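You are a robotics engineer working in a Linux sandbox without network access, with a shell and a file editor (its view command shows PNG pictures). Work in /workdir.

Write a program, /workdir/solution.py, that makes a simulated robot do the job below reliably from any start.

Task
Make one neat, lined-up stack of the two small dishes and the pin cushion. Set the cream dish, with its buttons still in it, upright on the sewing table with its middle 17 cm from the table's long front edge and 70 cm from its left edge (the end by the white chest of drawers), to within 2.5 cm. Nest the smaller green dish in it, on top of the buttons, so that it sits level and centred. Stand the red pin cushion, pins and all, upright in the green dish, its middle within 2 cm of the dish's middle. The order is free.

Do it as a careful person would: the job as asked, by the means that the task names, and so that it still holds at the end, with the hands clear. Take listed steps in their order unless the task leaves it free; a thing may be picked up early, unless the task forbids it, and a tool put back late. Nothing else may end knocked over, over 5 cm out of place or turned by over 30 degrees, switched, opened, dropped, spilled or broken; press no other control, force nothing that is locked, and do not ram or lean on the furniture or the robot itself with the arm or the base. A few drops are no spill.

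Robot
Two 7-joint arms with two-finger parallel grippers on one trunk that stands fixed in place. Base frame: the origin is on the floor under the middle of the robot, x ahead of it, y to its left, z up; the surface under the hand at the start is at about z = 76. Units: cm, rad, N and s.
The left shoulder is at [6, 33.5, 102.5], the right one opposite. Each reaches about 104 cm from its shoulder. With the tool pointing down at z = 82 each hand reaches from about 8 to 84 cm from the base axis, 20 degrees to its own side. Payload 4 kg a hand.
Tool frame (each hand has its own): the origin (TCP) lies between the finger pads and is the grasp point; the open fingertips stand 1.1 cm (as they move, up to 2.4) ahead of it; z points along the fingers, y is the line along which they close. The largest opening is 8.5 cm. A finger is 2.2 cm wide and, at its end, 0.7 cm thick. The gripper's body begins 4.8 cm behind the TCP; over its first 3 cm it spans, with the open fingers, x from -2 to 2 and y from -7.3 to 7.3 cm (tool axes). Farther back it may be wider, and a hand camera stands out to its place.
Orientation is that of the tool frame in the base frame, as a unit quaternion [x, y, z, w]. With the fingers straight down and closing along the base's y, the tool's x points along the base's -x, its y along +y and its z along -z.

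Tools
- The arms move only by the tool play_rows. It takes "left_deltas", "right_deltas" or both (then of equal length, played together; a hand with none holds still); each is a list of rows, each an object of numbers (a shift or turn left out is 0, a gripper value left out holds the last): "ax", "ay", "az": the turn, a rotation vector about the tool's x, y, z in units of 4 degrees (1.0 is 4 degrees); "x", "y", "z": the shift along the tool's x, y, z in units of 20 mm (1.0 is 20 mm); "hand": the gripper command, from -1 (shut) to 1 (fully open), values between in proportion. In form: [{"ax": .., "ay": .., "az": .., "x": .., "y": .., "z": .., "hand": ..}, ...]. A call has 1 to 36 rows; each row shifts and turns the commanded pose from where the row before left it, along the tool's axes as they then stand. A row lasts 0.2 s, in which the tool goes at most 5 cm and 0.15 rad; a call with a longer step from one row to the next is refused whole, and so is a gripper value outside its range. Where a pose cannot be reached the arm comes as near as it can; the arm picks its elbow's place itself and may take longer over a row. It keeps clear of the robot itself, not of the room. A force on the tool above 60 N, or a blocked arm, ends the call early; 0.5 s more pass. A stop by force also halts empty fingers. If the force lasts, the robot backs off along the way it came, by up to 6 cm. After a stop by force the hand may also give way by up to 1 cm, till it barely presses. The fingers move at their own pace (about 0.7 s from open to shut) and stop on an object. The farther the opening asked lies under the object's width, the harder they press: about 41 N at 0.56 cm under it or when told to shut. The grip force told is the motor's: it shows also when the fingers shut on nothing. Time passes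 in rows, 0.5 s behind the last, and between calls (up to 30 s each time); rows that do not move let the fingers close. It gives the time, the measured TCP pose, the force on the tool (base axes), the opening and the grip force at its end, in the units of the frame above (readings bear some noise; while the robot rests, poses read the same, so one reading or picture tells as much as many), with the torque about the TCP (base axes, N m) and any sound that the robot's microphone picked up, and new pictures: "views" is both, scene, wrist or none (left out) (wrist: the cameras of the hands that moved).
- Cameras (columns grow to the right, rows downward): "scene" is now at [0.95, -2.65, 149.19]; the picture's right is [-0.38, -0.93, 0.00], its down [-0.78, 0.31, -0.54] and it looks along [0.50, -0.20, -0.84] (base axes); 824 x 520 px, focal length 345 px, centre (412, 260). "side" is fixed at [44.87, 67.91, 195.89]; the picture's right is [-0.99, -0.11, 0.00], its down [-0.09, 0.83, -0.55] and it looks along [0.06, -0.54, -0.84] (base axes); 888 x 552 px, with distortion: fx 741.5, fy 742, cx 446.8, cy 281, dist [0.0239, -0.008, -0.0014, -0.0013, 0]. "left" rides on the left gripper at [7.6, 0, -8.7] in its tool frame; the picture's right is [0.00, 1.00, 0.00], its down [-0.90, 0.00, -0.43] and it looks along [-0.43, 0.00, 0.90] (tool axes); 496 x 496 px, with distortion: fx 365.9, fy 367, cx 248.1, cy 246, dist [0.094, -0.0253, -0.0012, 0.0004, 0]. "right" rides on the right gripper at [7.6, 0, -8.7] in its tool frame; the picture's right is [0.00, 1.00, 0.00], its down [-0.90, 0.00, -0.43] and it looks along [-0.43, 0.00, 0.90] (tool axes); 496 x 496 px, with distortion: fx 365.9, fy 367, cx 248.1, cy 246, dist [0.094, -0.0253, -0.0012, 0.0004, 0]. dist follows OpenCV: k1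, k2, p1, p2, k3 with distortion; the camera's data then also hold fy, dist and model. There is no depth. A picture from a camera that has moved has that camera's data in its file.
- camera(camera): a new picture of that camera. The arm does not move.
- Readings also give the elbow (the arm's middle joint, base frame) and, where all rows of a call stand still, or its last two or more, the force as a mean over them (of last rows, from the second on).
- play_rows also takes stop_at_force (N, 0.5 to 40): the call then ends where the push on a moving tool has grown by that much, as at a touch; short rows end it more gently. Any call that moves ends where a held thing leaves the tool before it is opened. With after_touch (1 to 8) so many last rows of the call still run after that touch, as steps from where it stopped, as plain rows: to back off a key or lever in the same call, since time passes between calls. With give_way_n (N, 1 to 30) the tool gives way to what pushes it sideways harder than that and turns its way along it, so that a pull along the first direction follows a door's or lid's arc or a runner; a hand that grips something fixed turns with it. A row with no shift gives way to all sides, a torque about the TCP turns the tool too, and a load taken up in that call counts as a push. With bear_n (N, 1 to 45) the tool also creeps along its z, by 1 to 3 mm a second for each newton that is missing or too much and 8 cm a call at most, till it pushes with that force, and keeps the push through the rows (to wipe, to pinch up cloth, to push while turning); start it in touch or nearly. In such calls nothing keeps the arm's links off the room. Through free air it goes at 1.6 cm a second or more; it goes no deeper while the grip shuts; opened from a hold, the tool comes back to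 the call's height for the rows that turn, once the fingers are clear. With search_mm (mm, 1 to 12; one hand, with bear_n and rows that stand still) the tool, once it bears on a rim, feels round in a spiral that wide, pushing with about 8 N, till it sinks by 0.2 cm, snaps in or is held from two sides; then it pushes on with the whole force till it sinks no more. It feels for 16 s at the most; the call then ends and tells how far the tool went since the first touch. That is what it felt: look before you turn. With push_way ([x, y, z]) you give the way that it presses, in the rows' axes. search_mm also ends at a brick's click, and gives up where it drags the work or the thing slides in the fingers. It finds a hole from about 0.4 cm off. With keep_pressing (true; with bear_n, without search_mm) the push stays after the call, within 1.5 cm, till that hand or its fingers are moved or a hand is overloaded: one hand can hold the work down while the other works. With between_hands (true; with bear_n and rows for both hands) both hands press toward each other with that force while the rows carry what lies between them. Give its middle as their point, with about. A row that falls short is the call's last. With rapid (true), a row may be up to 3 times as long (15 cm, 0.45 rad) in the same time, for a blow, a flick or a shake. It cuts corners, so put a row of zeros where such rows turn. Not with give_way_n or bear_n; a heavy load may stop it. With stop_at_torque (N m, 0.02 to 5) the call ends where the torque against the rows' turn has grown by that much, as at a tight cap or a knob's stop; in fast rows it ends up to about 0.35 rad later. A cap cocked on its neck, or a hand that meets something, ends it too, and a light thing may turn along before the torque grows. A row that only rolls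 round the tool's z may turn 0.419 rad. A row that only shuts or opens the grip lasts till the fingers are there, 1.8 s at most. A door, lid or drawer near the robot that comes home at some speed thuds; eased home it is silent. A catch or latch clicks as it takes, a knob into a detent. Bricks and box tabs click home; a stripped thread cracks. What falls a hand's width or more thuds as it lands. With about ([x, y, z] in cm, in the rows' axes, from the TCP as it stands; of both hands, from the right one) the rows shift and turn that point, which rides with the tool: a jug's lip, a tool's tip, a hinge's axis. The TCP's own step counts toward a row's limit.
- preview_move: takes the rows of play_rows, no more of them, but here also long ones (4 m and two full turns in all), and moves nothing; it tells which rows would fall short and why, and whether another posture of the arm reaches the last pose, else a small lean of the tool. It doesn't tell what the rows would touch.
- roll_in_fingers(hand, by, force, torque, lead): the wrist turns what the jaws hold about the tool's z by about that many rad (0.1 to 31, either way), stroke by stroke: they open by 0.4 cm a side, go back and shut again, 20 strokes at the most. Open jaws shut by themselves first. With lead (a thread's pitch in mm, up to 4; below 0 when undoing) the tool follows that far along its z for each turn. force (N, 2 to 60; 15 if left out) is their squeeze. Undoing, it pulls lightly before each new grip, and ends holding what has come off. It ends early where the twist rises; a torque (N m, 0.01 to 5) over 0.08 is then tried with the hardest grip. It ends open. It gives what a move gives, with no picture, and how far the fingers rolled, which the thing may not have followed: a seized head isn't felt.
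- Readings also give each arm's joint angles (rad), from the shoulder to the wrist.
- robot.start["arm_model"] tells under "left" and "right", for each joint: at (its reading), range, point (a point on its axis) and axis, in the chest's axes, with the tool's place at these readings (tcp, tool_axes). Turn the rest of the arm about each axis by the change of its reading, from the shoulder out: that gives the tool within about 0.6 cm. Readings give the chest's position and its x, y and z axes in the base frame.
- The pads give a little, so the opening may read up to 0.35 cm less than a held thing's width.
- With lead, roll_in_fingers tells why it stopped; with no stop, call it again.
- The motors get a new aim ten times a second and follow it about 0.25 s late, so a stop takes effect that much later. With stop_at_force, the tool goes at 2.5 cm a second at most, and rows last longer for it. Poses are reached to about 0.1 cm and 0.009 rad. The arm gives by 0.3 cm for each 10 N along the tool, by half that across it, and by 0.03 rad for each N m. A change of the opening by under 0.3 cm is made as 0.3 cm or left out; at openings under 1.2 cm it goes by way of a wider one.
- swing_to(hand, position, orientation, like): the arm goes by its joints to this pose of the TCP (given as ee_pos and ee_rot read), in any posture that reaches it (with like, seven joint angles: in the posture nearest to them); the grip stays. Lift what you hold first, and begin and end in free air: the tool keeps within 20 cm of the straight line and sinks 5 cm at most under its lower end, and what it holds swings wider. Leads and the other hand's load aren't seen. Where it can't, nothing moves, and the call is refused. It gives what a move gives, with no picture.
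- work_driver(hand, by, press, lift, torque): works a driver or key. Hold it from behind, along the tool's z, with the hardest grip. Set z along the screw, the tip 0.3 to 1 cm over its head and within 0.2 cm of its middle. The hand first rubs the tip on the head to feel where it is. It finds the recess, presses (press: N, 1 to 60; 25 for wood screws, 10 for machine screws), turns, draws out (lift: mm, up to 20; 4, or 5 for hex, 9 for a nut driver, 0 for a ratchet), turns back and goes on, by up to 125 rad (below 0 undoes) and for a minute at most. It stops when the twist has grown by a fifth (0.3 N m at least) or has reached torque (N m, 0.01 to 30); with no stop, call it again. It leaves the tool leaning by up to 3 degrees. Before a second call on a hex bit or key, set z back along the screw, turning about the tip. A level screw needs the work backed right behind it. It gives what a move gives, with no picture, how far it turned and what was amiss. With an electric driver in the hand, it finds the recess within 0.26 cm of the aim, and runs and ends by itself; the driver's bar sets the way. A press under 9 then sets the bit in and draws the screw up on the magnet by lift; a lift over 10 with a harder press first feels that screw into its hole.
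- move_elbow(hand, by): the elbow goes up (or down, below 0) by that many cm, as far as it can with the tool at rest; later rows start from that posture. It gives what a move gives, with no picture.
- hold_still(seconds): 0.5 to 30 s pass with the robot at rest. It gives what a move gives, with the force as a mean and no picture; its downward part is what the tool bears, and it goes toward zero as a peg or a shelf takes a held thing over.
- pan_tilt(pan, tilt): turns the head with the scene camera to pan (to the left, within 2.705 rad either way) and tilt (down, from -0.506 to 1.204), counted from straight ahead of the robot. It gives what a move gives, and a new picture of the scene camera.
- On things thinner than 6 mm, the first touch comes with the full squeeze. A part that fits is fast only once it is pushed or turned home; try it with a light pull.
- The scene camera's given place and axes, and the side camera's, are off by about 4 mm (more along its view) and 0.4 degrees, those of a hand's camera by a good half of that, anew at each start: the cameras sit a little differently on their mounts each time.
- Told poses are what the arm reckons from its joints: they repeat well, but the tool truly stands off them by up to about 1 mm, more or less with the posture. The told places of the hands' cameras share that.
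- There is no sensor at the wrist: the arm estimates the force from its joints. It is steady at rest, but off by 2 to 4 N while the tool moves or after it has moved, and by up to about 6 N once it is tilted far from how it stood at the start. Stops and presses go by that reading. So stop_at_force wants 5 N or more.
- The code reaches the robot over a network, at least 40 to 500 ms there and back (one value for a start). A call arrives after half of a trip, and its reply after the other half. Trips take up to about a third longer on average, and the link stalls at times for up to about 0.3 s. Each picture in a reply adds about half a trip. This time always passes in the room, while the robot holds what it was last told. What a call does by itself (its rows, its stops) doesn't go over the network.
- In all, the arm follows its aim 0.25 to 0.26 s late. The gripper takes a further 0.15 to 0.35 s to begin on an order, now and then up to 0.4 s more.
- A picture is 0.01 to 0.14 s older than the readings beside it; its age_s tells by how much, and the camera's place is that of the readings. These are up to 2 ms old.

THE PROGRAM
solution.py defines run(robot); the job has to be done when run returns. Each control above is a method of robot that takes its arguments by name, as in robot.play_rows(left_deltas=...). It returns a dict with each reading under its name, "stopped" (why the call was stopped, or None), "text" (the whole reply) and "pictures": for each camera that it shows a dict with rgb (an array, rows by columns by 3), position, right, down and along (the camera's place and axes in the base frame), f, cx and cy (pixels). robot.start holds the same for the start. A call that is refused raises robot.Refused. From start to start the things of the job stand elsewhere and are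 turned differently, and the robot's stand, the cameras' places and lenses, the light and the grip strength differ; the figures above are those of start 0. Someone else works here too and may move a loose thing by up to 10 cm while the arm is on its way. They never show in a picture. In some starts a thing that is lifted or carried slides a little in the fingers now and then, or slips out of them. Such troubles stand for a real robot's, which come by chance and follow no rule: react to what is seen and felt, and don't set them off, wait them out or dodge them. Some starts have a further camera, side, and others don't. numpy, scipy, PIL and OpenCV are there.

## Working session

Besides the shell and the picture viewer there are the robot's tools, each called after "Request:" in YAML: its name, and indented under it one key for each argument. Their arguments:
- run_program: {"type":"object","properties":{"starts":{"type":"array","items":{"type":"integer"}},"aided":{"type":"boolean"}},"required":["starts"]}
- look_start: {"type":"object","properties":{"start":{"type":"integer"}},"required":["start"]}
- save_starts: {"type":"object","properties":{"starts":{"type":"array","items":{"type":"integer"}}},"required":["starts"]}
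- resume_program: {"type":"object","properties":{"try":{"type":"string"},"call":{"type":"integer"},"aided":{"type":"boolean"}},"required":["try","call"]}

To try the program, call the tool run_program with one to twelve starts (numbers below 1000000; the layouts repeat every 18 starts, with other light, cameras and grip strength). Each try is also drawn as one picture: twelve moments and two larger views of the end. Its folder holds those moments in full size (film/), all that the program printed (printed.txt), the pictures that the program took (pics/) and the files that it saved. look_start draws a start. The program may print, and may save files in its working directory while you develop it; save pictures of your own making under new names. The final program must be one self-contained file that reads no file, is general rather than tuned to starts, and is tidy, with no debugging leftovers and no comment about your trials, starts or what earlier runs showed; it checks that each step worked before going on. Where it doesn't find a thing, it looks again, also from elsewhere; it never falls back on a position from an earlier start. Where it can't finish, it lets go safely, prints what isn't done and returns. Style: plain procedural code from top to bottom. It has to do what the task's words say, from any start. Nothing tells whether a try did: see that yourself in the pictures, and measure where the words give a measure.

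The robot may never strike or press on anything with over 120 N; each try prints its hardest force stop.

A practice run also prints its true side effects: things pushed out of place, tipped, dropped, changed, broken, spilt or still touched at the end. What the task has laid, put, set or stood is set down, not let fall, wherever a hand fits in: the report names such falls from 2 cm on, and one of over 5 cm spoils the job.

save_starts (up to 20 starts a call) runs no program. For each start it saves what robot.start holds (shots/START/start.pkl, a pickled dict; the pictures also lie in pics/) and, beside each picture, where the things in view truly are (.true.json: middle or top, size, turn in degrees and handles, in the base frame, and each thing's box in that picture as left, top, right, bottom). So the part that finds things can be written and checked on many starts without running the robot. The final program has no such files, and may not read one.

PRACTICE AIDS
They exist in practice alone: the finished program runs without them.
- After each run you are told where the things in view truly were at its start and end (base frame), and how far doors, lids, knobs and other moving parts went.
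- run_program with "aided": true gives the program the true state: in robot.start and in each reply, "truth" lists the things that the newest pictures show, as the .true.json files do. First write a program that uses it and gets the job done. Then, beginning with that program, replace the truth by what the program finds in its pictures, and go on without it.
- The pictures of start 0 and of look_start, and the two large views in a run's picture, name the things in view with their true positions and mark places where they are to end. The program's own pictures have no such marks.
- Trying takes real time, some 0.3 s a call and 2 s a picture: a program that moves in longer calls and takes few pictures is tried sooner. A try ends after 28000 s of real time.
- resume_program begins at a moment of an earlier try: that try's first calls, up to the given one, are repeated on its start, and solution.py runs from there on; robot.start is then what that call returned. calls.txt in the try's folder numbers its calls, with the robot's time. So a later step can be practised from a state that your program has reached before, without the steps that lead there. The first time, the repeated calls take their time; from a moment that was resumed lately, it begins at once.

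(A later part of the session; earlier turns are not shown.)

```bash
cd /workdir; cat solution.py | sed -n 1,560p
```

```text
"""Stack the cream dish, the green dish and the pin cushion on the sewing table.

The left hand sets the cream dish at the place measured from the table's edges. The right hand nests the
green dish in it and stands the cushion in that. A look from above after every try tells what is left to do.

Lengths are in cm and angles in degrees, in the robot's base frame, unless noted.
A thing's pose is a dict with its centre (for a dish, that of the rim) and its normal.
"""
import cv2
import numpy as np
from scipy.optimize import least_squares
from scipy.spatial.transform import Rotation

UP = np.array([0.0, 0.0, 1.0])
LEVEL = np.eye(3)[:2]
TABLE_Z = 76.0
FROM_FRONT, FROM_LEFT = 17.0, 70.0
MACHINE = (39.5, 98.3)  # the sewing machine takes up the table beyond these distances from the same edges

# radius, height: of a dish's rim, or the cushion's radius and the height of its middle.
# floor: the height of what the next thing stands on, which in the cream dish is the buttons.
# contrast, redness: the mix of brightness and redness that sets a dish off, and the range of its redness.
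# lean, roll, headings: of the tool that takes it, best heading first. A dish is pinched depth below its rim.
# gap, grip, loose: the openings asked for the approach, for holding and for letting go.
# lift: how far it is raised before the grip is checked.
CREAM = dict(name='cream dish', radius=5.95, height=3.6, floor=1.1, contrast=(0.6, -3.0), redness=(-0.08, 0.25),
             hand='left', lean=23.0, roll=-90.0, headings=(-10.0, -40.0, 15.0), depth=2.2,
             gap=2.2, grip=0.0, loose=1.8, lift=2.6)
GREEN = dict(name='green dish', radius=4.95, height=2.1, floor=0.6, contrast=(0.25, -3.5), redness=(-0.45, 0.05),
             hand='right', lean=33.0, roll=90.0, headings=(-10.0, 15.0, -35.0), depth=1.3,
             gap=1.7, grip=0.0, loose=1.0, lift=2.6)
CUSHION = dict(name='pin cushion', radius=3.4, height=2.25,
               hand='right', lean=62.0, roll=180.0, headings=(-40.0, -30.0, -45.0),
               gap=8.5, grip=5.5, loose=7.6, lift=1.2)
CUSHION_AXES = np.array([CUSHION['radius'], CUSHION['radius'], CUSHION['height']])
TIPPED, TIPPED_RISE = 36.0, 0.45  # the tilt of a cushion that rests on its pins, and how much that lifts its middle
STACK_FLOOR = CREAM['floor'] + GREEN['floor']
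CLEARANCE = 2.6       # of a carried thing over the table and the small tools on it
PLAY = 0.7            # how far a thing may slide in the fingers before it is taken anew
ATTEMPTS = 10         # at each step
SPOKES = 72           # points at which a rim is measured

OPEN = 8.5
TIP = 2.4             # how far the nearly shut fingertips stand ahead of the TCP
WRIST = 31.0          # how far the wrist's centre lies behind it
WRIST_RANGE = (28.0, 71.8)  # of its distance from the shoulder
CAMERA_AT, CAMERA_LOOKS = np.array([7.6, 0.0, -8.7]), np.array([-0.43, 0.0, 0.903])
SIDE = dict(left=1.0, right=-1.0)
HEAD_AHEAD = (0.0, 0.85)  # pan and tilt, rad
WORK_HEADING = 85.0   # of the right hand at the stack; the left hand mirrors it
PARK_JOINTS = [-0.6, 0.0, 0.0, 1.8, 0.0, 1.3, 2.1]

SET_CREAM, NEST_GREEN, STAND_CUSHION = 'set the cream dish', 'nest the green dish', 'stand the pin cushion'
LEVEL_GREEN, PUSH_STACK = 'level the green dish', 'push the stack to its place'

readings = {}         # the robot's latest
table = {}            # its front left corner and the heading square to its front edge
left_lying = {}       # by name, the likely pose of a thing that had to be let go on the way


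# ---------------------------------------------------------------- geometry

def unit(vector):
    vector = np.asarray(vector, float)
    return vector / np.linalg.norm(vector, axis=-1, keepdims=True)


def way(heading):
    """The level unit vector with this heading."""
    return np.array([np.cos(np.radians(heading)), np.sin(np.radians(heading)), 0.0])


def leaning(slope, heading):
    """The upward unit vector that leans by slope toward a heading."""
    return unit(UP + np.tan(np.radians(slope)) * way(heading))


def bearing(vector):
    return float(np.degrees(np.arctan2(vector[1], vector[0])))


def at_height(point, z):
    return np.array([point[0], point[1], z])


def apart(a, b):
    """The level distance between two points."""
    return float(np.hypot(a[0] - b[0], a[1] - b[1]))


def angle_between(a, b):
    return float(np.degrees(np.arccos(np.clip(unit(a) @ unit(b), -1.0, 1.0))))


def turn_onto(a, b):
    """The shortest rotation that takes the unit vector a to b."""
    return Rotation.from_quat(np.r_[np.cross(a, b), 1.0 + a @ b]).as_matrix()


def aim(lean, heading, roll):
    """The tool pointing down, leant toward a heading and rolled about its fingers."""
    return Rotation.from_euler('ZYZ', [heading, 180.0 - lean, roll], degrees=True).as_matrix()


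def on_table(back, from_left, z=TABLE_Z):
    """A point given by its distances from the table's front and left edges."""
    return at_height(table['corner'] + back * way(table['heading']) + from_left * way(table['heading'] - 90), z)


def tilt(pose):
    return angle_between(pose['normal'], UP)


def tipped(cushion):
    return tilt(cushion) > TIPPED / 2


def base_height(thing, pose):
    """The height of a thing's lowest point over the table."""
    slope = np.radians(tilt(pose))
    if thing is CUSHION:
        below = np.hypot(thing['height'] * np.cos(slope), thing['radius'] * np.sin(slope))
    else:
        below = thing['height'] + 0.7 * thing['radius'] * np.sin(slope)
    return pose['centre'][2] - below - TABLE_Z


# ---------------------------------------------------------------- pictures

def prepare(picture):
    """Add log-colour layers to a picture: brightness, redness and yellowness."""
    logs = np.log(cv2.GaussianBlur(picture['rgb'].astype(np.float32), (0, 0), 0.8) + 4.0)
    layers = np.dstack([logs.mean(axis=2), logs[..., 0] - logs[..., 1], logs[..., 1] - logs[..., 2]])
    return dict(picture, layers=layers, position=np.array(picture['position'], float))


def project(picture, points):
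    """Pixels of base-frame points; points far out of view land outside the picture."""
    offset = points - picture['position']
    depth = np.maximum(offset @ picture['along'], 1e-3)
    x, y = offset @ picture['right'] / depth, offset @ picture['down'] / depth
    k1, k2, p1, p2, k3 = picture.get('dist', (0.0,) * 5)
    r2 = np.minimum(x * x + y * y, 2.0)
    gain = 1 + r2 * (k1 + r2 * (k2 + r2 * k3))
    u = x * gain + 2 * p1 * x * y + p2 * (r2 + 2 * x * x)
    v = y * gain + 2 * p2 * x * y + p1 * (r2 + 2 * y * y)
    pixels = np.stack([picture['cx'] + picture['f'] * u, picture['cy'] + picture.get('fy', picture['f']) * v], -1)
    return np.clip(pixels, -1e4, 1e4)


def sample(picture, points):
    """The layers at a two-dimensional array of base-frame points; NaN out of view."""
    pixels = project(picture, points).astype(np.float32)
    return cv2.remap(picture['layers'], pixels, None, cv2.INTER_LINEAR,
                     borderMode=cv2.BORDER_CONSTANT, borderValue=(np.nan,) * 3)


def level_grid(middle, reach, step):
    """Points of a level rectangle; rows run along x, columns along y."""
    reach = np.broadcast_to(reach, 2)
    xs = middle[0] + np.arange(-reach[0], reach[0] + step / 2, step)
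    ys = middle[1] + np.arange(-reach[1], reach[1] + step / 2, step)
    x, y = np.meshgrid(xs, ys, indexing='ij')
    return np.dstack([x, y, np.full_like(x, middle[2])])


def ramp(value, low, high):
    """0 at low, 1 at high, level beyond both."""
    return np.nan_to_num(np.clip((value - low) / (high - low), 0.0, 1.0))


# ---------------------------------------------------------------- the table

def edge_evidence(picture, origin, inward, lengths, offsets, width, full=0.25):
    """How well a wooden top ends at each offset (columns) along a line (rows), 0 to 1."""
    along = np.cross(UP, inward)
    points = origin + lengths[:, None, None] * along + offsets[None, :, None] * inward
    inner, outer = sample(picture, points + width * inward), sample(picture, points - width * inward)
    step = inner - outer
    change = np.maximum(step[..., 0], step[..., 1] + step[..., 2])
    return ramp(change, 0.02, full) * ramp(inner[..., 1] + inner[..., 2], 0.1, 0.3)


def best_offset(evidence, offsets):
    """The middle of the strongest ridge of evidence, and its strength."""
    strength = evidence.mean(axis=0)
    peak = int(np.argmax(strength))
    near = np.abs(offsets - offsets[peak]) < 1.0
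    weights = np.maximum(strength - 0.7 * strength[peak], 0.0) * near + 1e-9 * near
    return float(offsets @ weights / weights.sum()), float(strength[peak])


def find_corner(picture):
    """From afar: the table's front left corner and the heading square to its front edge."""
    origin, offsets = UP * TABLE_Z, np.arange(10.0, 50.0, 0.2)
    lengths = np.arange(-20.0, 50.0, 1.0)
    fits = [best_offset(edge_evidence(picture, origin, way(heading), lengths, offsets, 0.2, 0.8), offsets) + (heading,)
            for heading in np.arange(-15.0, 15.1, 0.5)]
    distance, strength, heading = max(fits, key=lambda fit: fit[1])
    if strength < 0.3:
        return None
    origin = origin + distance * way(heading)
    offsets = np.arange(-100.0, -40.0, 0.2)
    evidence = edge_evidence(picture, origin, way(heading - 90), np.arange(2.0, 40.0, 0.5), offsets, 0.5)
    distance, strength = best_offset(evidence, offsets)
    return (origin + distance * way(heading - 90), heading) if strength > 0.55 else None


def find_edge(pictures, near, inward):
    """From close by: how far inward of near a table edge lies, or None.

    Only edges at the table's height agree between the pictures; those on the floor shift.
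    Thin seams do not agree between the two widths.
    """
    offsets, lengths = np.arange(-3.5, 3.5, 0.05), np.arange(-6.0, 6.0, 0.2)
    evidence = np.min([edge_evidence(picture, near, inward, lengths, offsets, width)
                       for picture in pictures for width in (0.25, 0.55)], axis=0)
    offset, strength = best_offset(evidence, offsets)
    return offset if strength > 0.35 else None


# ---------------------------------------------------------------- the dishes

def rim_spokes(normal):
    first = unit(np.cross([0.0, 1.0, 0.0], normal))
    angles = np.linspace(0, 2 * np.pi, SPOKES, endpoint=False)[:, None]
    return np.cos(angles) * first + np.sin(angles) * np.cross(normal, first)


def dish_coloured(layers, dish, leeway=0.0):
    low, high = dish['redness']
    return (layers[..., 1] > low) & (layers[..., 1] < high + leeway) & (np.abs(layers[..., 2] - 0.1) < 0.25 + leeway)


def search_rim(picture, dish, middle, reach):
    """The centres of the best few level rings of the dish's size and colour, at the height of middle."""
    step, radius = 0.25, dish['radius']
    grid = level_grid(middle, np.add(reach, radius), step)
    layers = sample(picture, grid)
    shade = np.maximum(layers[..., :2], np.mean(dish['redness'])) @ dish['contrast'] - np.abs(layers[..., 2] - 0.1)
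    slopes = np.nan_to_num(np.gradient(cv2.GaussianBlur(shade, (0, 0), 0.8), step))
    slopes /= np.hypot(*slopes) + 0.15

    spots = level_grid(np.zeros(3), radius + 1.0, step)
    distance = np.maximum(np.linalg.norm(spots, axis=2), 1e-6)
    ring = np.exp(-0.5 * ((distance - radius) / 0.2) ** 2)
    score = sum(cv2.filter2D(slopes[i], -1, -spots[..., i] / distance * ring / ring.sum(),
                             borderType=cv2.BORDER_CONSTANT) for i in range(2))
    wall = (distance > radius - 1.2) & (distance < radius - 0.2)
    coloured = np.float32(dish_coloured(layers, dish))
    score = score * cv2.filter2D(coloured, -1, wall / wall.sum(), borderType=cv2.BORDER_CONSTANT)
    peaks = score >= cv2.dilate(score, np.ones((17, 17), np.uint8))
    return grid[peaks][np.argsort(-score[peaks])[:6]]


def rim_edges(picture, dish, centre, normal, width):
    """On each spoke, the point within width of the rim where the dish's colour ends most sharply."""
    spokes = rim_spokes(normal)
    offsets = np.arange(-width - 0.12, width + 0.121, 0.03)
    points = centre + spokes[:, None] * (dish['radius'] + offsets)[None, :, None]
    layers = sample(picture, points)
    step = np.nan_to_num(layers[:, :-8] - layers[:, 8:])
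    fall = np.maximum(step[..., :2] * dish['contrast'], 0.0).sum(axis=2) + np.abs(step[..., 2])
    fall *= dish_coloured(layers[:, :-8], dish, 0.1) * np.exp(-0.5 * (offsets[4:-4] / (1.2 * width)) ** 2)
    index = np.argmax(fall, axis=1)
    return points[np.arange(SPOKES), index + 4][fall.max(axis=1) > 0.06]


def rim_misses(pose, rays, eye, radius):
    """How far outside the rim the rays meet its plane; pose is a centre and two slopes."""
    normal = np.array([pose[3], pose[4], 1.0])
    hits = eye + rays * ((pose[:3] - eye) @ normal / (rays @ normal))[:, None]
    return np.linalg.norm(hits - pose[:3], axis=1) - radius


def fit_rim(picture, dish, centre, normal, shifts=None, widths=(0.9, 0.6, 0.4, 0.25, 0.25)):
    """Fit the rim from a first guess. Give its pose and the share of it that was seen.

    With shifts, it keeps its slope and moves only along these directions.
    """
    freedom = np.diag([1.0, 1.0, 1.0, 0.15, 0.15]) if shifts is None else np.pad(shifts, ((0, 0), (0, 2)))
    guess, change, eye = np.r_[centre, normal[:2] / normal[2]], np.zeros(len(freedom)), picture['position']
    pixel = np.linalg.norm(centre - eye) / picture['f']
    radius = dish['radius'] + 0.6 * pixel  # a pale rim blurs outward
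    for width in widths:
        rays = rim_edges(picture, dish, centre, normal, width + pixel) - eye
        if len(rays) < 12:
            return dict(centre=centre, normal=normal, share=0.0)
        change = least_squares(lambda c: np.r_[rim_misses(guess + c @ freedom, rays, eye, radius), 0.02 * c],
                               change, loss='cauchy', f_scale=width / 4).x
        fitted = guess + change @ freedom
        centre, normal = fitted[:3], unit([fitted[3], fitted[4], 1.0])
    on_rim = np.abs(rim_misses(fitted, rays, eye, radius)) < 0.06 + 0.6 * pixel
    return dict(centre=centre, normal=normal, share=float(on_rim.sum() / SPOKES))


def fit_any_rim(picture, dish, guesses, steepest):
    """Fit freely from one guess after another till most of the rim is seen; give the best fit."""
    best = dict(share=0.0)
    for centre, normal in guesses:
        start = fit_rim(picture, dish, centre, normal, LEVEL, widths=(0.9, 0.5))
        for fit in (fit_rim(picture, dish, start['centre'], normal, widths=(0.5, 0.35, 0.25, 0.25)),
                    fit_rim(picture, dish, centre, normal)):
            if fit['share'] > best['share'] + 0.03 and tilt(fit) < steepest:
                best = fit
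        if best['share'] >= 0.85:
            break
    return best


def locate_dish(picture, dish, near, reach):
    """The pose of a dish that lies within reach of near, level or not, or None."""
    centres = search_rim(picture, dish, near, reach)
    guesses = [(centre, UP) for centre in centres[:3]]
    guesses += [(centres[0] + UP * lift, leaning(slope, heading))
                for slope, lift in ((11.0, 0.5), (24.0, 1.0)) for heading in range(0, 360, 60)]
    fit = fit_any_rim(picture, dish, guesses, 40.0)
    return fit if fit['share'] > 0.65 and -1.5 < base_height(dish, fit) < 5.0 else None


def locate_leaning(picture, cream):
    """The pose of the green dish if it leans on the outside of the cream dish, or None."""
    guesses = [(at_height(cream['centre'] + distance * way(heading), TABLE_Z + height), leaning(slope, heading))
               for distance, height, slope in ((8.6, 4.0, 44.0), (9.8, 3.7, 32.0)) for heading in range(0, 360, 12)]
    fit = fit_any_rim(picture, GREEN, guesses, 55.0)
    return fit if fit['share'] > 0.7 and tilt(fit) > 15.0 and fit['centre'][2] > cream['centre'][2] - 0.8 else None


# ---------------------------------------------------------------- the pin cushion

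def cushion_template(picture, middle, normal, step):
    """Cap, belt and surround of the cushion, as they fall on the level of its middle."""
    to_ball = turn_onto(UP, normal) / CUSHION_AXES
    rays = unit((level_grid(middle, 7.0, step) - picture['position']) @ to_ball)
    eye = (picture['position'] - middle - 0.3 * UP) @ to_ball  # its shaded underside hardly shows
    nearest = eye - rays * (rays @ eye)[..., None]
    miss = np.linalg.norm(nearest, axis=2)
    height = nearest[..., 2] - rays[..., 2] * np.sqrt(np.maximum(1 - miss ** 2, 0.0))
    body = ramp(miss, 1.08, 0.92)
    cap = ramp(height, 0.35, 0.7)
    parts = body * cap, body * (1 - cap), (1 - body) * (miss < 1.35)
    return [np.float32(part / max(part.sum(), 1.0)) for part in parts]


def search_cushion(picture, middle, normal, reach, step):
    """The best match for a teal cap over a red belt at the height of middle: its pose and score."""
    grid = level_grid(middle, reach + 7.0, step)
    layers = sample(picture, grid)
    red = np.float32(ramp(layers[..., 1], 0.3, 0.6) * ramp(layers[..., 1] - layers[..., 2], 0.1, 0.4))
    teal = np.float32(ramp(layers[..., 1], -0.05, -0.45))
    cap, belt, surround = cushion_template(picture, middle, normal, step)
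    in_cap = cv2.matchTemplate(teal - red, cap, cv2.TM_CCORR)
    in_belt = cv2.matchTemplate(red, belt, cv2.TM_CCORR)
    outside = cv2.matchTemplate(red + teal, surround, cv2.TM_CCORR)
    score = np.sqrt(np.maximum(in_cap, 0.0) * np.maximum(in_belt, 0.0)) - 0.7 * outside
    best = np.unravel_index(np.argmax(score), score.shape)
    return dict(centre=grid[best[0] + len(cap) // 2, best[1] + len(cap) // 2], normal=normal, score=float(score[best]))


def best_match(matches):
    return max(matches, key=lambda match: match['score'])


def locate_cushion(picture, near, reach):
    """The pose of the cushion, upright or tipped, or None. Upright, its middle would be within reach of near.

    The search goes tile by tile, as the view changes across the table.
    """
    tiles = level_grid(near, np.floor((np.asarray(reach) + 4.9) / 10.0) * 10.0, 10.0).reshape(-1, 3)
    upright = best_match(search_cushion(picture, tile, UP, 5.0, 0.25) for tile in tiles)
    raised = upright['centre'] + TIPPED_RISE * UP
    aslant = best_match(search_cushion(picture, raised, leaning(TIPPED, heading), 3.0, 0.25)
                        for heading in range(0, 360, 20))
    upright, aslant = (search_cushion(picture, pose['centre'], pose['normal'], 1.5, 0.1) for pose in (upright, aslant))
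    pose = aslant if aslant['score'] > upright['score'] + 0.05 else upright
    return pose if pose['score'] > 0.2 else None


def locate(picture, thing, near, reach):
    if thing is CUSHION:
        return locate_cushion(picture, near, reach)
    return locate_dish(picture, thing, near, reach)


# ---------------------------------------------------------------- a thing in the fingers

def outlines(picture):
    """The strength of a picture's edges, 0 to 1."""
    slopes = np.array(np.gradient(picture['layers'][..., :2] * np.float32([1.0, 2.0]), axis=(0, 1)))
    strength = np.sqrt((slopes ** 2).sum(axis=(0, 3)))
    return cv2.GaussianBlur(strength / (strength + 0.04), (0, 0), 1.5)


def tool_view(picture, position, rotation):
    """A hand's picture with its place in the tool's frame and its outlines as the one layer."""
    axes = {name: rotation.T @ picture[name] for name in ('right', 'down', 'along')}
    return dict(picture, position=rotation.T @ (picture['position'] - position), layers=outlines(picture), **axes)


def surface_points(thing, pose):
    """Points about the rim of a dish or on the top of the cushion, ring by ring."""
    if thing is CUSHION:
        radii = np.linspace(0.1, 0.97, 30) * thing['radius']
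        heights = thing['height'] * np.sqrt(1.0 - (radii / thing['radius']) ** 2)
    else:
        radii = thing['radius'] + np.arange(-0.8, 0.35, 0.04)
        heights = np.zeros_like(radii)
    rings = radii[:, None, None] * rim_spokes(pose['normal']) + heights[:, None, None] * pose['normal']
    return pose['centre'] + rings


def behind_fingers(points, gap):
    """Which tool-frame points the fingers hide from the hand's camera."""
    share = np.minimum((CAMERA_AT[0] - 1.5) / np.maximum(CAMERA_AT[0] - points[..., 0], 1e-3), 1.0)
    y, z = share * np.abs(points[..., 1]), CAMERA_AT[2] + share * (points[..., 2] - CAMERA_AT[2])
    beside = (y > gap / 2 - 0.5) & (y < gap / 2 + 1.8 + 1.5 * np.maximum(-z, 0.0))
    return (points[..., 0] < 1.8) & (z < TIP + 0.5) & beside


def measure_slide(thing, grasp, picture, down, gap):
    """How far a held thing has shifted in the tool's frame, and how well it then matches its first view."""
    view = dict(grasp['view'], layers=outlines(picture))
    points = surface_points(thing, grasp)
    pattern = sample(grasp['view'], points)
    shown = np.isfinite(pattern) & ~behind_fingers(points, gap)
    points, pattern = points[shown][None], pattern[shown]
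    pivot = grasp['centre'] if thing is CUSHION else np.array([0.0, 0.0, TIP - 0.5])

    def moved(change, spots):
        return pivot + change[:3] + (spots - pivot) @ Rotation.from_rotvec(change[3:] / 5.0).as_matrix().T

    def match(change):
        edges = sample(view, moved(change, points))[0]
        seen = np.isfinite(edges)
        likeness = np.corrcoef(pattern[seen], edges[seen])[0, 1] if seen.mean() > 0.6 else 0.0
        return likeness - 0.02 * np.linalg.norm(change)

    # It slides down between the pads; the cushion may roll there, and a dish may droop.
    slope = unit(down * [1.0, 0.0, 1.0])
    if thing is CUSHION:
        turns = np.outer(np.arange(-1.5, 1.6, 0.25), [0.0, 1.0, 0.0])
    else:
        turns = np.outer(np.arange(0.0, 1.6, 0.125), unit(np.cross(grasp['centre'] - pivot, down)))
    change = max((np.r_[slide * slope, turn] for slide in np.arange(-0.2, 2.5, 0.1) for turn in turns), key=match)
    steps = np.vstack([np.zeros(6), np.eye(6)[[0, 2, 3, 4]], -np.eye(6)[[0, 2, 3, 4]]])
    for size in (0.1,) * 5 + (0.05,) * 3:
        change = max(change + size * steps, key=match)
    return moved(change, grasp['centre']) - grasp['centre'], match(change)


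# ---------------------------------------------------------------- the arms

def keep(reply):
    readings.update(reply)
    return reply


def tool_pose(hand):
    return np.array(readings[hand + '_ee_pos']), Rotation.from_quat(readings[hand + '_ee_rot']).as_matrix()


def tool_heading(hand):
    return bearing(tool_pose(hand)[1][:, 2])


def gap_command(gap):
    return float(np.clip(2.0 * gap / OPEN - 1.0, -1.0, 1.0))


def move(robot, hand, position, rotation, step=4.0, gap=None, touch=None):
    """Go straight to a pose, step cm a row, and stop at a force of touch. Tell if it got there."""
    start, facing = tool_pose(hand)
    turn = Rotation.from_matrix(facing.T @ rotation).as_rotvec()
    count = max(1, int(np.ceil(max(np.linalg.norm(position - start) / step, np.linalg.norm(turn) / 0.1))))
    rows = []
    for index in range(count):
        axes = facing @ Rotation.from_rotvec(turn * index / count).as_matrix()
        values = np.r_[axes.T @ (position - start) / 2.0, np.degrees(turn) / 4.0] / count
        rows.append(dict(zip(('x', 'y', 'z', 'ax', 'ay', 'az'), values.tolist())))
    if gap is not None:
        rows[0]['hand'] = gap_command(gap)
    options = {} if touch is None else dict(stop_at_force=touch)
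    for first in range(0, count, 36):
        if keep(robot.play_rows(**{hand + '_deltas': rows[first:first + 36]}, **options))['stopped']:
            break
    reached, facing = tool_pose(hand)
    return np.linalg.norm(reached - position) < 0.5 and Rotation.from_matrix(facing.T @ rotation).magnitude() < 0.06


def shift(robot, hand, by, **options):
    position, rotation = tool_pose(hand)
    return move(robot, hand, position + by, rotation, **options)


def withdraw(robot, hand, distance, **options):
    """Back away along the fingers."""
    return shift(robot, hand, -distance * tool_pose(hand)[1][:, 2], **options)


def swing(robot, hand, position, rotation, like):
    """Go to a pose by the joints. The planner may miss a way that exists, so it is asked again."""
    pose = dict(position=position.tolist(), orientation=Rotation.from_matrix(rotation).as_quat().tolist())
    for tries_left in (2, 1, 0):
        try:
            return keep(robot.swing_to(hand=hand, like=like, **pose))
        except robot.Refused:
            if not tries_left:
                raise


def grip(robot, hand, gap):
    keep(robot.play_rows(**{hand + '_deltas': [dict(hand=gap_command(gap))]}))


def draw_back(robot, hand):
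    """Raise the hand over the small things and bring it straight back from the tall ones, to where it can swing."""
    position, rotation = tool_pose(hand)
    if position[2] < TABLE_Z + 22.0:
        move(robot, hand, at_height(position, TABLE_Z + 24.0), rotation, gap=OPEN)
    if position[0] > 53.0:
        shift(robot, hand, (48.0 - position[0]) * way(0.0))


def park(robot, hand):
    """Put the hand aside, out of the head's view."""
    place = np.array([28.0, 50.0 * SIDE[hand], TABLE_Z + 32.0])
    if np.linalg.norm(tool_pose(hand)[0] - place) > 1.0:
        draw_back(robot, hand)
        swing(robot, hand, place, aim(0.0, 0.0, -90.0 * SIDE[hand]), PARK_JOINTS)


def look(robot, camera):
    return prepare(robot.camera(camera=camera)['pictures'][camera])


def look_around(robot, pan, down):
    """Turn the head (rad) and take a picture once it stands."""
    if np.abs(np.subtract(readings['head pan, tilt'], (pan, down))).max() > 0.02:
        keep(robot.pan_tilt(pan=pan, tilt=down))
    return look(robot, 'scene')


def look_down_at(robot, hand, point, distance, heading=0.0):
    """Bring the hand's camera to a distance from a point, with the fingers straight down."""
    rotation = aim(0.0, heading, -90.0 * SIDE[hand])
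    move(robot, hand, point - rotation @ (CAMERA_AT + distance * CAMERA_LOOKS), rotation)
    return look(robot, hand)


def within_reach(hand, stops, rotation):
    """Does the arm reach the last of these places, and its wrist keep off the shoulder and the trunk at all of them?"""
    wrists = stops - WRIST * rotation[:, 2]
    distances = np.linalg.norm(wrists - [6.0, 33.5 * SIDE[hand], 102.5], axis=1)
    off_trunk = (wrists[:, 0] > 28.0) | (wrists[:, 1] * SIDE[hand] > 20.0)
    return distances.min() > WRIST_RANGE[0] and distances[-1] < WRIST_RANGE[1] and off_trunk.all()


# ---------------------------------------------------------------- finding things

def refine_edge(robot, near, inward, spots):
```

```bash
cd /workdir; cat solution.py | sed -n 560,1150p
```

```text
def refine_edge(robot, near, inward, spots):
    """Correct the table's corner by close pictures of one edge, taken looking at these spots."""
    for distance in (36.0, 43.0):
        offset = find_edge([look_down_at(robot, 'left', spot, distance) for spot in spots], near, inward)
        if offset is not None:
            table['corner'] = table['corner'] + offset * inward
            return
    print("An edge of the table is faint from close by; going by the head's picture of it.")


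def find_goal(robot):
    """Measure the table's edges: roughly with the head's camera, then closely with a hand's."""
    for pan, down in ((0.45, 0.95), (0.25, 1.05), (0.7, 0.85), (0.0, 0.9)):
        found = find_corner(look_around(robot, pan, down))
        if found is not None:
            break
    else:
        raise RuntimeError("the table's edges were not found")
    table['corner'], table['heading'] = found
    inward, rightward = way(table['heading']), way(table['heading'] - 90.0)
    refine_edge(robot, on_table(14.0, 0.0), rightward, [on_table(14.0, along) for along in (4.0, 12.0)])
    # The floor is wooden too: the front edge shows best against the robot's own grey foot.
    middle = -table['corner'] @ rightward
    refine_edge(robot, on_table(0.0, middle), inward, [on_table(back, middle - 13.0) for back in (15.0, 8.0)])
    park(robot, 'left')
    return on_table(FROM_FRONT, FROM_LEFT)


def glance(picture, thing, near, reach):
    """Where a thing stands on the table in a picture from afar, or None. Its tilt does not show from there."""
    near = at_height(near, TABLE_Z + thing['height'])
    if thing is CUSHION:
        pose = locate_cushion(picture, near, reach)
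        return pose and dict(centre=at_height(pose['centre'], near[2]), normal=UP)
    fits = [fit_rim(picture, thing, centre, UP, LEVEL) for centre in search_rim(picture, thing, near, reach)]
    best = max(fits, key=lambda fit: fit['share'])
    return best if best['share'] > 0.6 else None


def seek(robot, thing):
    """Find a thing anywhere on the table: with the head's camera, else with the hand's."""
    likely = left_lying.pop(thing['name'], None)
    for pan, down in (HEAD_AHEAD, (0.35, 0.75), (-0.35, 0.95)):
        pose = glance(look_around(robot, pan, down), thing, on_table(38.0, 70.0), (34.0, 50.0))
        if pose is not None:
            return pose
    if likely is not None:
        return likely  # the hand looks for it there as it closes in
    hand = thing['hand']
    for back, aside in ((20.0, 0.0), (40.0, 0.0), (40.0, 12.0)):
        spot = on_table(back, FROM_LEFT - aside * SIDE[hand], TABLE_Z + thing['height'])
        pose = locate(look_down_at(robot, hand, spot, 42.0, -WORK_HEADING * SIDE[hand]), thing, spot, 25.0)
        if pose is not None:
            break
    park(robot, hand)
    if pose is None:
        raise RuntimeError('the %s was not found' % thing['name'])
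    return pose


def settled(thing, pose):
    """A pose that is all but flat on the table, made exactly so."""
    if tilt(pose) < 3.0 and abs(base_height(thing, pose)) < 0.7:
        return dict(pose, centre=at_height(pose['centre'], TABLE_Z + thing['height']), normal=UP)
    return pose


def see_stack(picture, near):
    """The poses of the cream dish and of what lies in or on it; None for what is not seen there."""
    cream = locate_dish(picture, CREAM, near, 12.0)
    if cream is None:
        return None, None, None
    seat = cream['centre'] + (CREAM['floor'] + GREEN['height'] - CREAM['height']) * cream['normal']
    cushion = locate_cushion(picture, at_height(seat, TABLE_Z + STACK_FLOOR + CUSHION['height']), 0.0)
    seated = fit_rim(picture, GREEN, seat, cream['normal'], LEVEL, widths=(0.6, 0.35, 0.25))
    green = fit_rim(picture, GREEN, seated['centre'], cream['normal'], widths=(0.35, 0.25, 0.25))
    if seated['share'] < 0.55 or green['share'] < (0.8 if cushion is None else 0.55):
        green = locate_dish(picture, GREEN, seat, 6.0)
    green, cushion = (pose if pose and apart(pose['centre'], seat) < 5.0 else None for pose in (green, cushion))
    return cream, green or locate_leaning(picture, cream), cushion


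def survey(robot, goal, expected):
    """Look from above at the place for the stack, and again from elsewhere if fewer things show than expected.

    If the cream dish is not there, find it.
    """
    near, sights = at_height(goal, TABLE_Z + CREAM['height']), []
    for distance, heading in ((30.0, WORK_HEADING), (34.0, WORK_HEADING - 45.0), (34.0, WORK_HEADING - 90.0)):
        stack = see_stack(look_down_at(robot, 'right', near, distance, heading), near)
        park(robot, 'right')
        if stack[0] is not None:
            sights.append(stack)
            if all(stack[:expected]) or len(sights) == 2:
                break
        else:
            cream = seek(robot, CREAM)
            near = cream['centre']
            if apart(near, goal) > 14.0:
                return cream, None, None
    if not sights:
        raise RuntimeError('the cream dish cannot be made out')
    return min(sights, key=lambda stack: stack.count(None))


# ---------------------------------------------------------------- taking and carrying

def grasp_pose(thing, pose, heading):
    """The tool's pose for pinching a dish's near wall, or for taking the cushion under its pins."""
    slope = turn_onto(UP, pose['normal'])
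    rotation = slope @ aim(thing['lean'], heading, thing['roll'])
    along = rotation[:, 2]
    if thing is CUSHION:
        return pose['centre'] + 0.35 * pose['normal'] - 0.45 * along, rotation
    tip = pose['centre'] - (thing['radius'] - 0.1) * slope @ way(heading) + thing['depth'] * along
    outer_tip = tip[2] - (thing['gap'] / 2 + 0.7) * np.hypot(along[0], along[1])
    too_low = max(0.0, TABLE_Z + 0.2 - outer_tip)
    return tip - (TIP - too_low / along[2]) * along, rotation


def entry_direction(thing, pose, heading):
    """How the fingers come in: along themselves, but round a cushion on the table in the plane of its belt."""
    if thing is CUSHION and base_height(thing, pose) < 1.0:
        return turn_onto(UP, pose['normal']) @ way(heading)
    return grasp_pose(thing, pose, heading)[1][:, 2]


def hand_outline(gap):
    """Tool-frame points on the fingers, and on the bulk behind them: knuckles, wrist and camera."""
    fingers = [(x, side * (gap / 2 + 1.4 - 0.4 * z), z)
               for x in (-1.3, 1.3) for side in (-1, 0, 1) for z in range(-4, 3)]
    knuckles = [(x, side * min(gap / 2 + 4.6, 7.3), z) for x in (-2.0, 2.0) for side in (-1, 1) for z in (-5.0, -8.0)]
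    wrist = [at_height(4.7 * way(angle), z) for angle in range(0, 360, 45) for z in np.arange(-9.0, -WRIST, -3.0)]
    camera = [(10.5, y, z) for y in (-5.0, 5.0) for z in (-8.0, -13.0)]
    return np.array(fingers), np.vstack([knuckles, wrist, camera])


def way_is_free(thing, pose, heading, stack):
    """Can the arm go the way in, with the hand's bulk off the machine and all of it off the stack?"""
    position, rotation = grasp_pose(thing, pose, heading)
    entry = entry_direction(thing, pose, heading)
    stops = np.array([position - back * entry + 1.5 * max(back - 8, 0) * UP for back in (16, 12, 8, 6, 3, 0)])
    if not within_reach(thing['hand'], stops, rotation):
        return False
    fingers, bulk = (np.vstack([stop + part @ rotation.T for stop in stops]) for part in hand_outline(thing['gap']))
    offsets = bulk - on_table(*MACHINE)
    if np.any((offsets @ way(table['heading']) > 0.0) & (offsets @ way(table['heading'] - 90.0) > 0.0)):
        return False
    low = [point for point in np.vstack([fingers, bulk]) if point[2] < TABLE_Z + CREAM['height'] + 0.4]
    return stack is None or all(apart(point, stack) > CREAM['radius'] + 0.4 for point in low)


def choose_heading(thing, pose, wanted, stack=None, rough=False):
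    """The heading nearest to the wanted one that has a free way. A tipped cushion is taken from its raised side.

    If the pose is rough and no way seems free, the wanted heading will do for a closer look.
    """
    headings = np.arange(-45.0, 126.0, 2.5) * -SIDE[thing['hand']]
    if thing is CUSHION and tipped(pose):
        wanted = bearing(pose['normal'])
        headings = headings[np.abs(headings - wanted) < 36.0]
    for heading in sorted(headings.tolist(), key=lambda heading: abs(heading - wanted)):
        if way_is_free(thing, pose, heading, stack):
            return heading
    if not rough:
        raise RuntimeError('the %s is out of reach' % thing['name'])
    return wanted


def in_tool(hand, pose):
    position, rotation = tool_pose(hand)
    return dict(centre=rotation.T @ (pose['centre'] - position), normal=rotation.T @ pose['normal'])


def in_base(hand, grasp):
    position, rotation = tool_pose(hand)
    return dict(centre=position + rotation @ grasp['centre'], normal=rotation @ grasp['normal'])


def holding_pose(thing, grasp, centre, heading):
    """The tool's pose that holds a thing level with its centre at a place."""
    rotation = aim(thing['lean'], heading, thing['roll'])
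    rotation = turn_onto(rotation @ grasp['normal'], UP) @ rotation
    return centre - rotation @ (grasp['centre'] + grasp['slide']), rotation


def holds(thing):
    """Do the fingers press on something as wide as this thing?"""
    narrowest, widest = (4.5, 7.6) if thing is CUSHION else (0.3, 1.2)
    hand = thing['hand']
    return readings[hand + '_gripper_force'] > 1.5 and narrowest < readings[hand + '_finger_gap'] < widest


def still_held(robot, thing, grasp, play):
    """Look how far a thing has slid in the fingers and note it in its grasp. Is that less than play?"""
    if not holds(thing):
        print('The %s has slipped out of the fingers.' % thing['name'])
        return False
    hand = thing['hand']
    down = -UP @ tool_pose(hand)[1]
    slide, likeness = measure_slide(thing, grasp, look(robot, hand), down, readings[hand + '_finger_gap'])
    if likeness < 0.35 or np.linalg.norm(slide) > play:
        print('The %s has slid in the fingers; putting it down to take it anew.' % thing['name'])
        return False
    grasp['slide'] = slide
    return True


def close_in_on_dish(robot, dish, pose, heading, stack):
    """Bring the open fingers astride the wall, looking anew on the way. Give the dish's pose, or None."""
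    hand = dish['hand']
    for back, gap, leeway in ((20.0, OPEN, 3.0), (10.0, OPEN, 1.5), (3.5, dish['gap'], 0.4)):
        for _ in range(3):
            position, rotation = grasp_pose(dish, pose, heading)
            move(robot, hand, position - back * rotation[:, 2], rotation, gap=gap)
            seen = locate_dish(look(robot, hand), dish, pose['centre'], 12.0)
            if seen is None:
                return None
            change, pose = apart(seen['centre'], pose['centre']), settled(dish, seen)
            if back > 5.0 or change > leeway:
                heading = choose_heading(dish, pose, heading, stack)
            if change < leeway:
                break
            if back < 10.0 and change > 1.5:
                withdraw(robot, hand, 6.0)
        else:
            return None
    if not move(robot, hand, *grasp_pose(dish, pose, heading), step=0.5, touch=8.0):
        return None
    seen = fit_rim(look(robot, hand), dish, pose['centre'], pose['normal'], widths=(0.5, 0.35, 0.25))
    return pose if seen['share'] > 0.35 and apart(seen['centre'], pose['centre']) < 0.8 else None


def ready_for_cushion(robot, pose, heading):
    """Swing the right hand, high over the table, into a posture whose wrist can turn through all headings."""
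    twist = float(np.clip((heading - 25.0) / 33.0, -1.8, 1.8))
    like = [0.4 - twist / 3, 0.6, 0.0, 1.8, twist, -1.1, 0.3 - twist / 3]
    draw_back(robot, 'right')
    swing(robot, 'right', np.array([52.0, -6.0, TABLE_Z + 27.0]), grasp_pose(CUSHION, pose, heading)[1], like)


def close_in_on_cushion(robot, pose, heading, stack):
    """Slide the open fingers round the cushion, under its pins. Give its pose, or None."""
    ready_for_cushion(robot, pose, heading)
    base = base_height(CUSHION, pose)
    level = TABLE_Z + base + CUSHION['height']
    for back, up, leeway in ((16.0, 14.0, 3.0), (13.0, 7.0, 1.5), (8.0, 1.0, 0.5)):
        for _ in range(3):
            position, rotation = grasp_pose(CUSHION, pose, heading)
            entry = entry_direction(CUSHION, pose, heading)
            move(robot, 'right', position - back * entry + up * UP, rotation, gap=OPEN)
            seen = locate_cushion(look(robot, 'right'), at_height(pose['centre'], level), 12.0)
            if seen is None:
                return None
            change, pose = apart(seen['centre'], pose['centre']), seen
            heading = choose_heading(CUSHION, pose, heading, stack)
            turn = angle_between(grasp_pose(CUSHION, pose, heading)[1][:, 2], rotation[:, 2])
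            if turn > 25.0:
                ready_for_cushion(robot, pose, heading)
            elif change < leeway:
                break
            elif change > 2.0:
                shift(robot, 'right', (14.0 - up) * UP)
        else:
            return None
    position, rotation = grasp_pose(CUSHION, pose, heading)
    entry = entry_direction(CUSHION, pose, heading)
    if not (move(robot, 'right', position - 6.0 * entry, rotation, gap=CUSHION['loose'] if base > 1.0 else OPEN)
            and move(robot, 'right', position, rotation, step=0.5, touch=8.0)):
        return None
    seen = search_cushion(look(robot, 'right'), pose['centre'], pose['normal'], 3.0, 0.1)
    return pose if seen['score'] > 0.2 and apart(seen['centre'], pose['centre']) < 1.2 else None


def close_fingers(robot, thing, pose):
    """Grip a thing. Give its grasp (its pose in the tool's frame and a first view of it), or None."""
    hand = thing['hand']
    grip(robot, hand, thing['grip'])
    if not holds(thing):
        return None
    picture = look(robot, hand)
    if thing is not CUSHION:
        # The fingers draw the dish to their middle as they shut.
        seen = fit_rim(picture, thing, pose['centre'], pose['normal'], np.eye(3), widths=(0.6, 0.35, 0.25))
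        if seen['share'] > 0.4 and apart(seen['centre'], pose['centre']) < 0.8:
            pose = dict(pose, centre=at_height(seen['centre'], pose['centre'][2]))
    return dict(in_tool(hand, pose), slide=np.zeros(3), view=tool_view(picture, *tool_pose(hand)))


def take(robot, thing, pose, heading, stack=None):
    """Grip a thing at about this heading and lift it. Give its grasp, or None with the fingers clear."""
    heading = choose_heading(thing, pose, heading, stack, rough=True)
    if thing is CUSHION:
        pose = close_in_on_cushion(robot, pose, heading, stack)
    else:
        pose = close_in_on_dish(robot, thing, pose, heading, stack)
    if pose is None:
        print('The %s is not where it was, or the way to it is not free.' % thing['name'])
        back_off(robot, thing)
        return None
    grasp = close_fingers(robot, thing, pose)
    if grasp is None:
        print('The fingers missed the %s.' % thing['name'])
        loosen(robot, thing)
        back_off(robot, thing)
        return None
    shift(robot, thing['hand'], thing['lift'] * UP, step=0.5)
    if still_held(robot, thing, grasp, PLAY):
        return grasp
    put_down(robot, thing, grasp, base_height(thing, pose))
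    return None


def carry(robot, thing, grasp, place, base, heading, leg=7.0, play=PLAY):
    """Carry a thing level till its base is that high over a place, leg by leg. Tell if it got there.

    A slide of less than play is made up for on the next leg.
    """
    hand = thing['hand']
    start, first_heading = in_base(hand, grasp)['centre'], tool_heading(hand)
    legs = int(np.ceil(max(apart(start, place) / leg, abs(heading - first_heading) / 25.0, 1e-3)))
    for done in np.arange(1, legs + 1) / legs:
        centre = at_height(start + done * (place - start), TABLE_Z + base + thing['height'])
        position, rotation = holding_pose(thing, grasp, centre, first_heading + done * (heading - first_heading))
        rise = position[2] - tool_pose(hand)[0][2]
        if rise > 0.6:
            shift(robot, hand, rise * UP, step=1.0)
        arrived = holds(thing) and move(robot, hand, position, rotation, step=1.5)
        if not (still_held(robot, thing, grasp, play) and arrived):
            return False
    return True


def put_down(robot, thing, grasp, base):
    """Lower what the fingers hold till it touches or its base is that high, and let go."""
    hand = thing['hand']
    pose = in_base(hand, grasp)
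    position, rotation = tool_pose(hand)
    if holds(thing):
        position = position - max(base_height(thing, pose) - base + 0.1, 0.0) * UP
        move(robot, hand, position, rotation, step=0.3, touch=7.0)
    loosen(robot, thing)
    if thing is CUSHION and tool_pose(hand)[0][2] > position[2] + 0.5:
        # It had slid down till its pins lay on the fingers, which now sink from under them.
        move(robot, hand, position, rotation, step=0.3, touch=7.0)
    back_off(robot, thing)
    # A cushion that slips out catches its pins on the fingers and tips away from the hand.
    slope, rise = (TIPPED, TIPPED_RISE) if thing is CUSHION else (0.0, 0.0)
    left_lying[thing['name']] = dict(centre=at_height(pose['centre'], TABLE_Z + thing['height'] + rise),
                                     normal=leaning(slope, tool_heading(hand)))


def loosen(robot, thing):
    """Open only as far as frees the thing."""
    grip(robot, thing['hand'], max(thing['loose'], readings[thing['hand'] + '_finger_gap'] + 0.4))


def back_off(robot, thing):
    """Draw the fingers clear of a thing, the way they came in."""
    hand = thing['hand']
    position, rotation = tool_pose(hand)
    if thing is not CUSHION:
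        withdraw(robot, hand, 3.0, step=0.4)
        withdraw(robot, hand, 5.0, step=2.0)
    elif position[2] > TABLE_Z + CREAM['height']:
        withdraw(robot, hand, 6.0, step=0.6)
        withdraw(robot, hand, 3.0, step=2.0, gap=OPEN)
    else:
        grip(robot, hand, OPEN)
        shift(robot, hand, -6.0 * rotation @ leaning(90.0 - CUSHION['lean'], 0.0), step=0.6)
        withdraw(robot, hand, 3.0, step=2.0)


# ---------------------------------------------------------------- the steps

def wanted_heading(thing, failures):
    return table['heading'] + thing['headings'][failures // 2 % len(thing['headings'])]


def placing_heading(thing, place, base):
    """Near the robot, a hand works from its own side."""
    pose = dict(centre=at_height(place, TABLE_Z + base + thing['height']), normal=UP)
    return choose_heading(thing, pose, -WORK_HEADING * SIDE[thing['hand']])


def set_cream_dish(robot, cream, goal, failures):
    last_heading = placing_heading(CREAM, goal, 0.0)
    grasp = take(robot, CREAM, cream, wanted_heading(CREAM, failures))
    if grasp is not None:
        carry(robot, CREAM, grasp, goal, CLEARANCE, last_heading)
        put_down(robot, CREAM, grasp, 0.0)
    park(robot, 'left')


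def bring_over_stack(robot, thing, grasp, stack, seen_before):
    """Carry a thing low to the stack's side, see if the stack has moved, and go just over its rim to its middle.

    Tell if it got there. Over the rim there is nowhere to put it down, so every slide is made up for.
    """
    over = CREAM['height'] + 1.2
    offset = at_height(in_base(thing['hand'], grasp)['centre'] - stack, 0.0)
    distance = CREAM['radius'] + thing['radius'] + (5.0 if thing is CUSHION else 3.0)
    if np.linalg.norm(offset) > distance:
        # It comes in from the hand's own side, where it could be picked up again.
        side = stack + distance * way(np.clip(-60.0, bearing(offset) - 35.0, bearing(offset) + 35.0))
        if not carry(robot, thing, grasp, side, CLEARANCE, placing_heading(thing, stack, over)):
            return False
        seen = glance(look_around(robot, *HEAD_AHEAD), CREAM, stack, 12.0)
        if seen is not None and seen_before is not None and apart(seen['centre'], seen_before['centre']) > 0.8:
            print('The stack has been moved; going to where it is now.')
            stack = stack + seen['centre'] - seen_before['centre']
    return carry(robot, thing, grasp, stack, over, placing_heading(thing, stack, over), leg=5.0, play=np.inf)


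def nest_green_dish(robot, stack, failures):
    seen_before = glance(look_around(robot, *HEAD_AHEAD), CREAM, stack, 3.0)
    grasp = take(robot, GREEN, seek(robot, GREEN), wanted_heading(GREEN, failures), stack)
    if grasp is not None and bring_over_stack(robot, GREEN, grasp, stack, seen_before):
        # The outer finger does not fit between the walls: the dish slides the last bit as the fingers part.
        position, rotation = tool_pose('right')
        position = at_height(position + 0.3 * way(tool_heading('right')), TABLE_Z + CREAM['height'] + 2.35)
        move(robot, 'right', position, rotation, step=0.3, touch=7.0)
        loosen(robot, GREEN)
        back_off(robot, GREEN)
    elif grasp is not None:
        put_down(robot, GREEN, grasp, 0.0)
    park(robot, 'right')


def stand_cushion(robot, stack, cushion, failures):
    """Fetch the cushion from the table or, if it is given, shift it within the green dish."""
    seen_before = glance(look_around(robot, *HEAD_AHEAD), CREAM, stack, 3.0)
    if cushion is None:
        grasp = take(robot, CUSHION, seek(robot, CUSHION), wanted_heading(CUSHION, failures), stack)
    else:
        grasp = take(robot, CUSHION, cushion, WORK_HEADING)
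    if grasp is not None:
        held, heading = in_base('right', grasp), tool_heading('right')
        if tipped(held):
            print('The pin cushion lay tipped; standing it up.')
            there = cushion is not None
            carry(robot, CUSHION, grasp, stack if there else held['centre'], base_height(CUSHION, held), heading)
        else:
            # From beside the machine it has to come straight out before the hand turns.
            out = held['centre'] - 12.0 * way(heading)
            free = apart(held['centre'], stack) < 35.0 or carry(robot, CUSHION, grasp, out, CUSHION['lift'], heading)
            there = free and bring_over_stack(robot, CUSHION, grasp, stack, seen_before)
        put_down(robot, CUSHION, grasp, STACK_FLOOR if there else 0.0)
    park(robot, 'right')


def rub(robot, spot, strokes):
    """Press lightly on a spot with the right hand's shut fingertips and move them by these level strokes."""
    rotation = aim(0.0, WORK_HEADING, GREEN['roll'])
    if move(robot, 'right', spot + (TIP + 9.0) * UP, rotation, gap=0.0):
        move(robot, 'right', spot + (TIP - 0.5) * UP, rotation, step=0.3, touch=6.0)
        rows = [dict(x=x, y=y) for x, y, _ in (strokes @ rotation / 2.0).tolist()]
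        keep(robot.play_rows(right_deltas=rows, bear_n=8.0))
        shift(robot, 'right', 8.0 * UP, step=0.5)
    park(robot, 'right')


def level_green_dish(robot, cream, green):
    """Rub the green dish down on its high side, so that a button that rides on others slips off them.

    If it leans on the outside of the cream dish, draw it away by its low side till it lies on the table.
    """
    downhill, offset = way(bearing(green['normal'])), apart(green['centre'], cream['centre'])
    if offset > CREAM['radius']:
        length = CREAM['radius'] + GREEN['radius'] + 2.5 - offset
        spot = at_height(green['centre'] + 1.5 * downhill, TABLE_Z + GREEN['floor'])
        rub(robot, spot, np.tile(length / 15 * downhill, (15, 1)))
    else:
        spot = at_height(cream['centre'] - 1.5 * downhill, TABLE_Z + STACK_FLOOR)
        rub(robot, spot, 0.5 * np.array([way(angle) for angle in range(0, 3 * 360, 40)]))


def push_stack(robot, stack, goal):
    """Push the cream dish to its place with two fingers set a little apart."""
    heading, gap = bearing(goal - stack), 0.8 * CREAM['radius']
    behind = np.sqrt(CREAM['radius'] ** 2 - (gap / 2) ** 2) + 1.1
    end = at_height(goal - behind * way(heading), TABLE_Z + CREAM['height'] + 1.2)
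    start = at_height(stack - (behind + 1.5) * way(heading), end[2])
    for hand in sorted(SIDE, key=lambda name: -SIDE[name] * start[1]):
        for roll in (0.0, 180.0):
            rotation = aim(0.0, heading, roll)
            try:
                swing(robot, hand, start + 20.0 * UP, rotation, PARK_JOINTS)
            except robot.Refused:
                continue
            if (move(robot, hand, start + 7.0 * UP, rotation, gap=gap)
                    and move(robot, hand, start, rotation, step=0.5, touch=8.0)):
                move(robot, hand, end, rotation, step=0.3, touch=12.0)
                shift(robot, hand, -1.5 * way(heading), step=0.5)
            shift(robot, hand, 12.0 * UP, step=2.0)
            park(robot, hand)
            return
    raise RuntimeError('the stack is out of reach')


def steps_left(goal, cream, green, cushion):
    """What is still to be done, in order."""
    steps = []
    nested = green is not None and apart(green['centre'], cream['centre']) < 1.5 and tilt(green) < 12.0
    if green is not None and (apart(green['centre'], cream['centre']) > 0.9
                              or angle_between(green['normal'], cream['normal']) > (8.0 if cushion else 3.0)):
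        steps.append(LEVEL_GREEN)
    if apart(cream['centre'], goal) > 1.3 or tilt(cream) > 4.5:
        steps.append(SET_CREAM if green is None and cushion is None else PUSH_STACK)
    if not nested:
        steps.append(NEST_GREEN)
    if not nested or cushion is None or apart(cushion['centre'], green['centre']) > 1.7 or tipped(cushion):
        steps.append(STAND_CUSHION)
    return steps


def next_step(steps, tried, cushion):
    """The first of the steps that is worth a try, or None. A green dish that stays aslant does not hold up the rest."""
    for step in steps:
        if step == LEVEL_GREEN and (cushion is not None or tried.count(step) == 3):
            continue
        if tried.count(step) == ATTEMPTS:
            raise RuntimeError('%d tries failed' % ATTEMPTS)
        return step
    return None


def clear_hands(robot):
    """Set down whatever a hand still holds, and put both hands aside."""
    try:
        for thing in (CREAM, GREEN, CUSHION):
            if holds(thing):
                shift(robot, thing['hand'], -6.0 * UP, step=0.3, touch=7.0)
                loosen(robot, thing)
                back_off(robot, thing)
        for hand in SIDE:
            park(robot, hand)
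    except robot.Refused as reason:
        print('The hands stay where they are: %s' % reason)


def try_step(robot, step, failures, goal, cream, green, cushion):
    try:
        if step == SET_CREAM:
            set_cream_dish(robot, cream, goal, failures)
        elif step == NEST_GREEN:
            nest_green_dish(robot, cream['centre'], failures)
        elif step == STAND_CUSHION:
            stand_cushion(robot, green['centre'], cushion, failures)
        elif step == LEVEL_GREEN:
            level_green_dish(robot, cream, green)
        else:
            push_stack(robot, cream['centre'], goal)
    except (RuntimeError, robot.Refused) as reason:
        print('A try to %s failed: %s.' % (step, reason))
        clear_hands(robot)


def run(robot):
    """Look at the stack, make one try at the next step, and look again, till all is in place."""
    keep(robot.start)
    steps, tried = [SET_CREAM, NEST_GREEN, STAND_CUSHION], []
    try:
        for hand in SIDE:
            park(robot, hand)
        goal = find_goal(robot)
        while True:
            cream, green, cushion = survey(robot, goal, 1 + (NEST_GREEN in tried) + (STAND_CUSHION in tried))
            steps = steps_left(goal, cream, green, cushion)
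            step = next_step(steps, tried, cushion)
            if step is None:
                break
            try_step(robot, step, tried.count(step), goal, cream, green, cushion)
            tried.append(step)
    except (RuntimeError, robot.Refused) as reason:
        print('Stopping: %s.' % reason)
        clear_hands(robot)
    if steps:
        print('Not done: %s.' % ', '.join(steps))
    else:
        print('Done. Off their places: the cream dish %.1f cm, the green dish %.1f cm, the pin cushion %.1f cm.'
              % (apart(cream['centre'], goal), apart(green['centre'], cream['centre']),
                 apart(cushion['centre'], green['centre'])))
```

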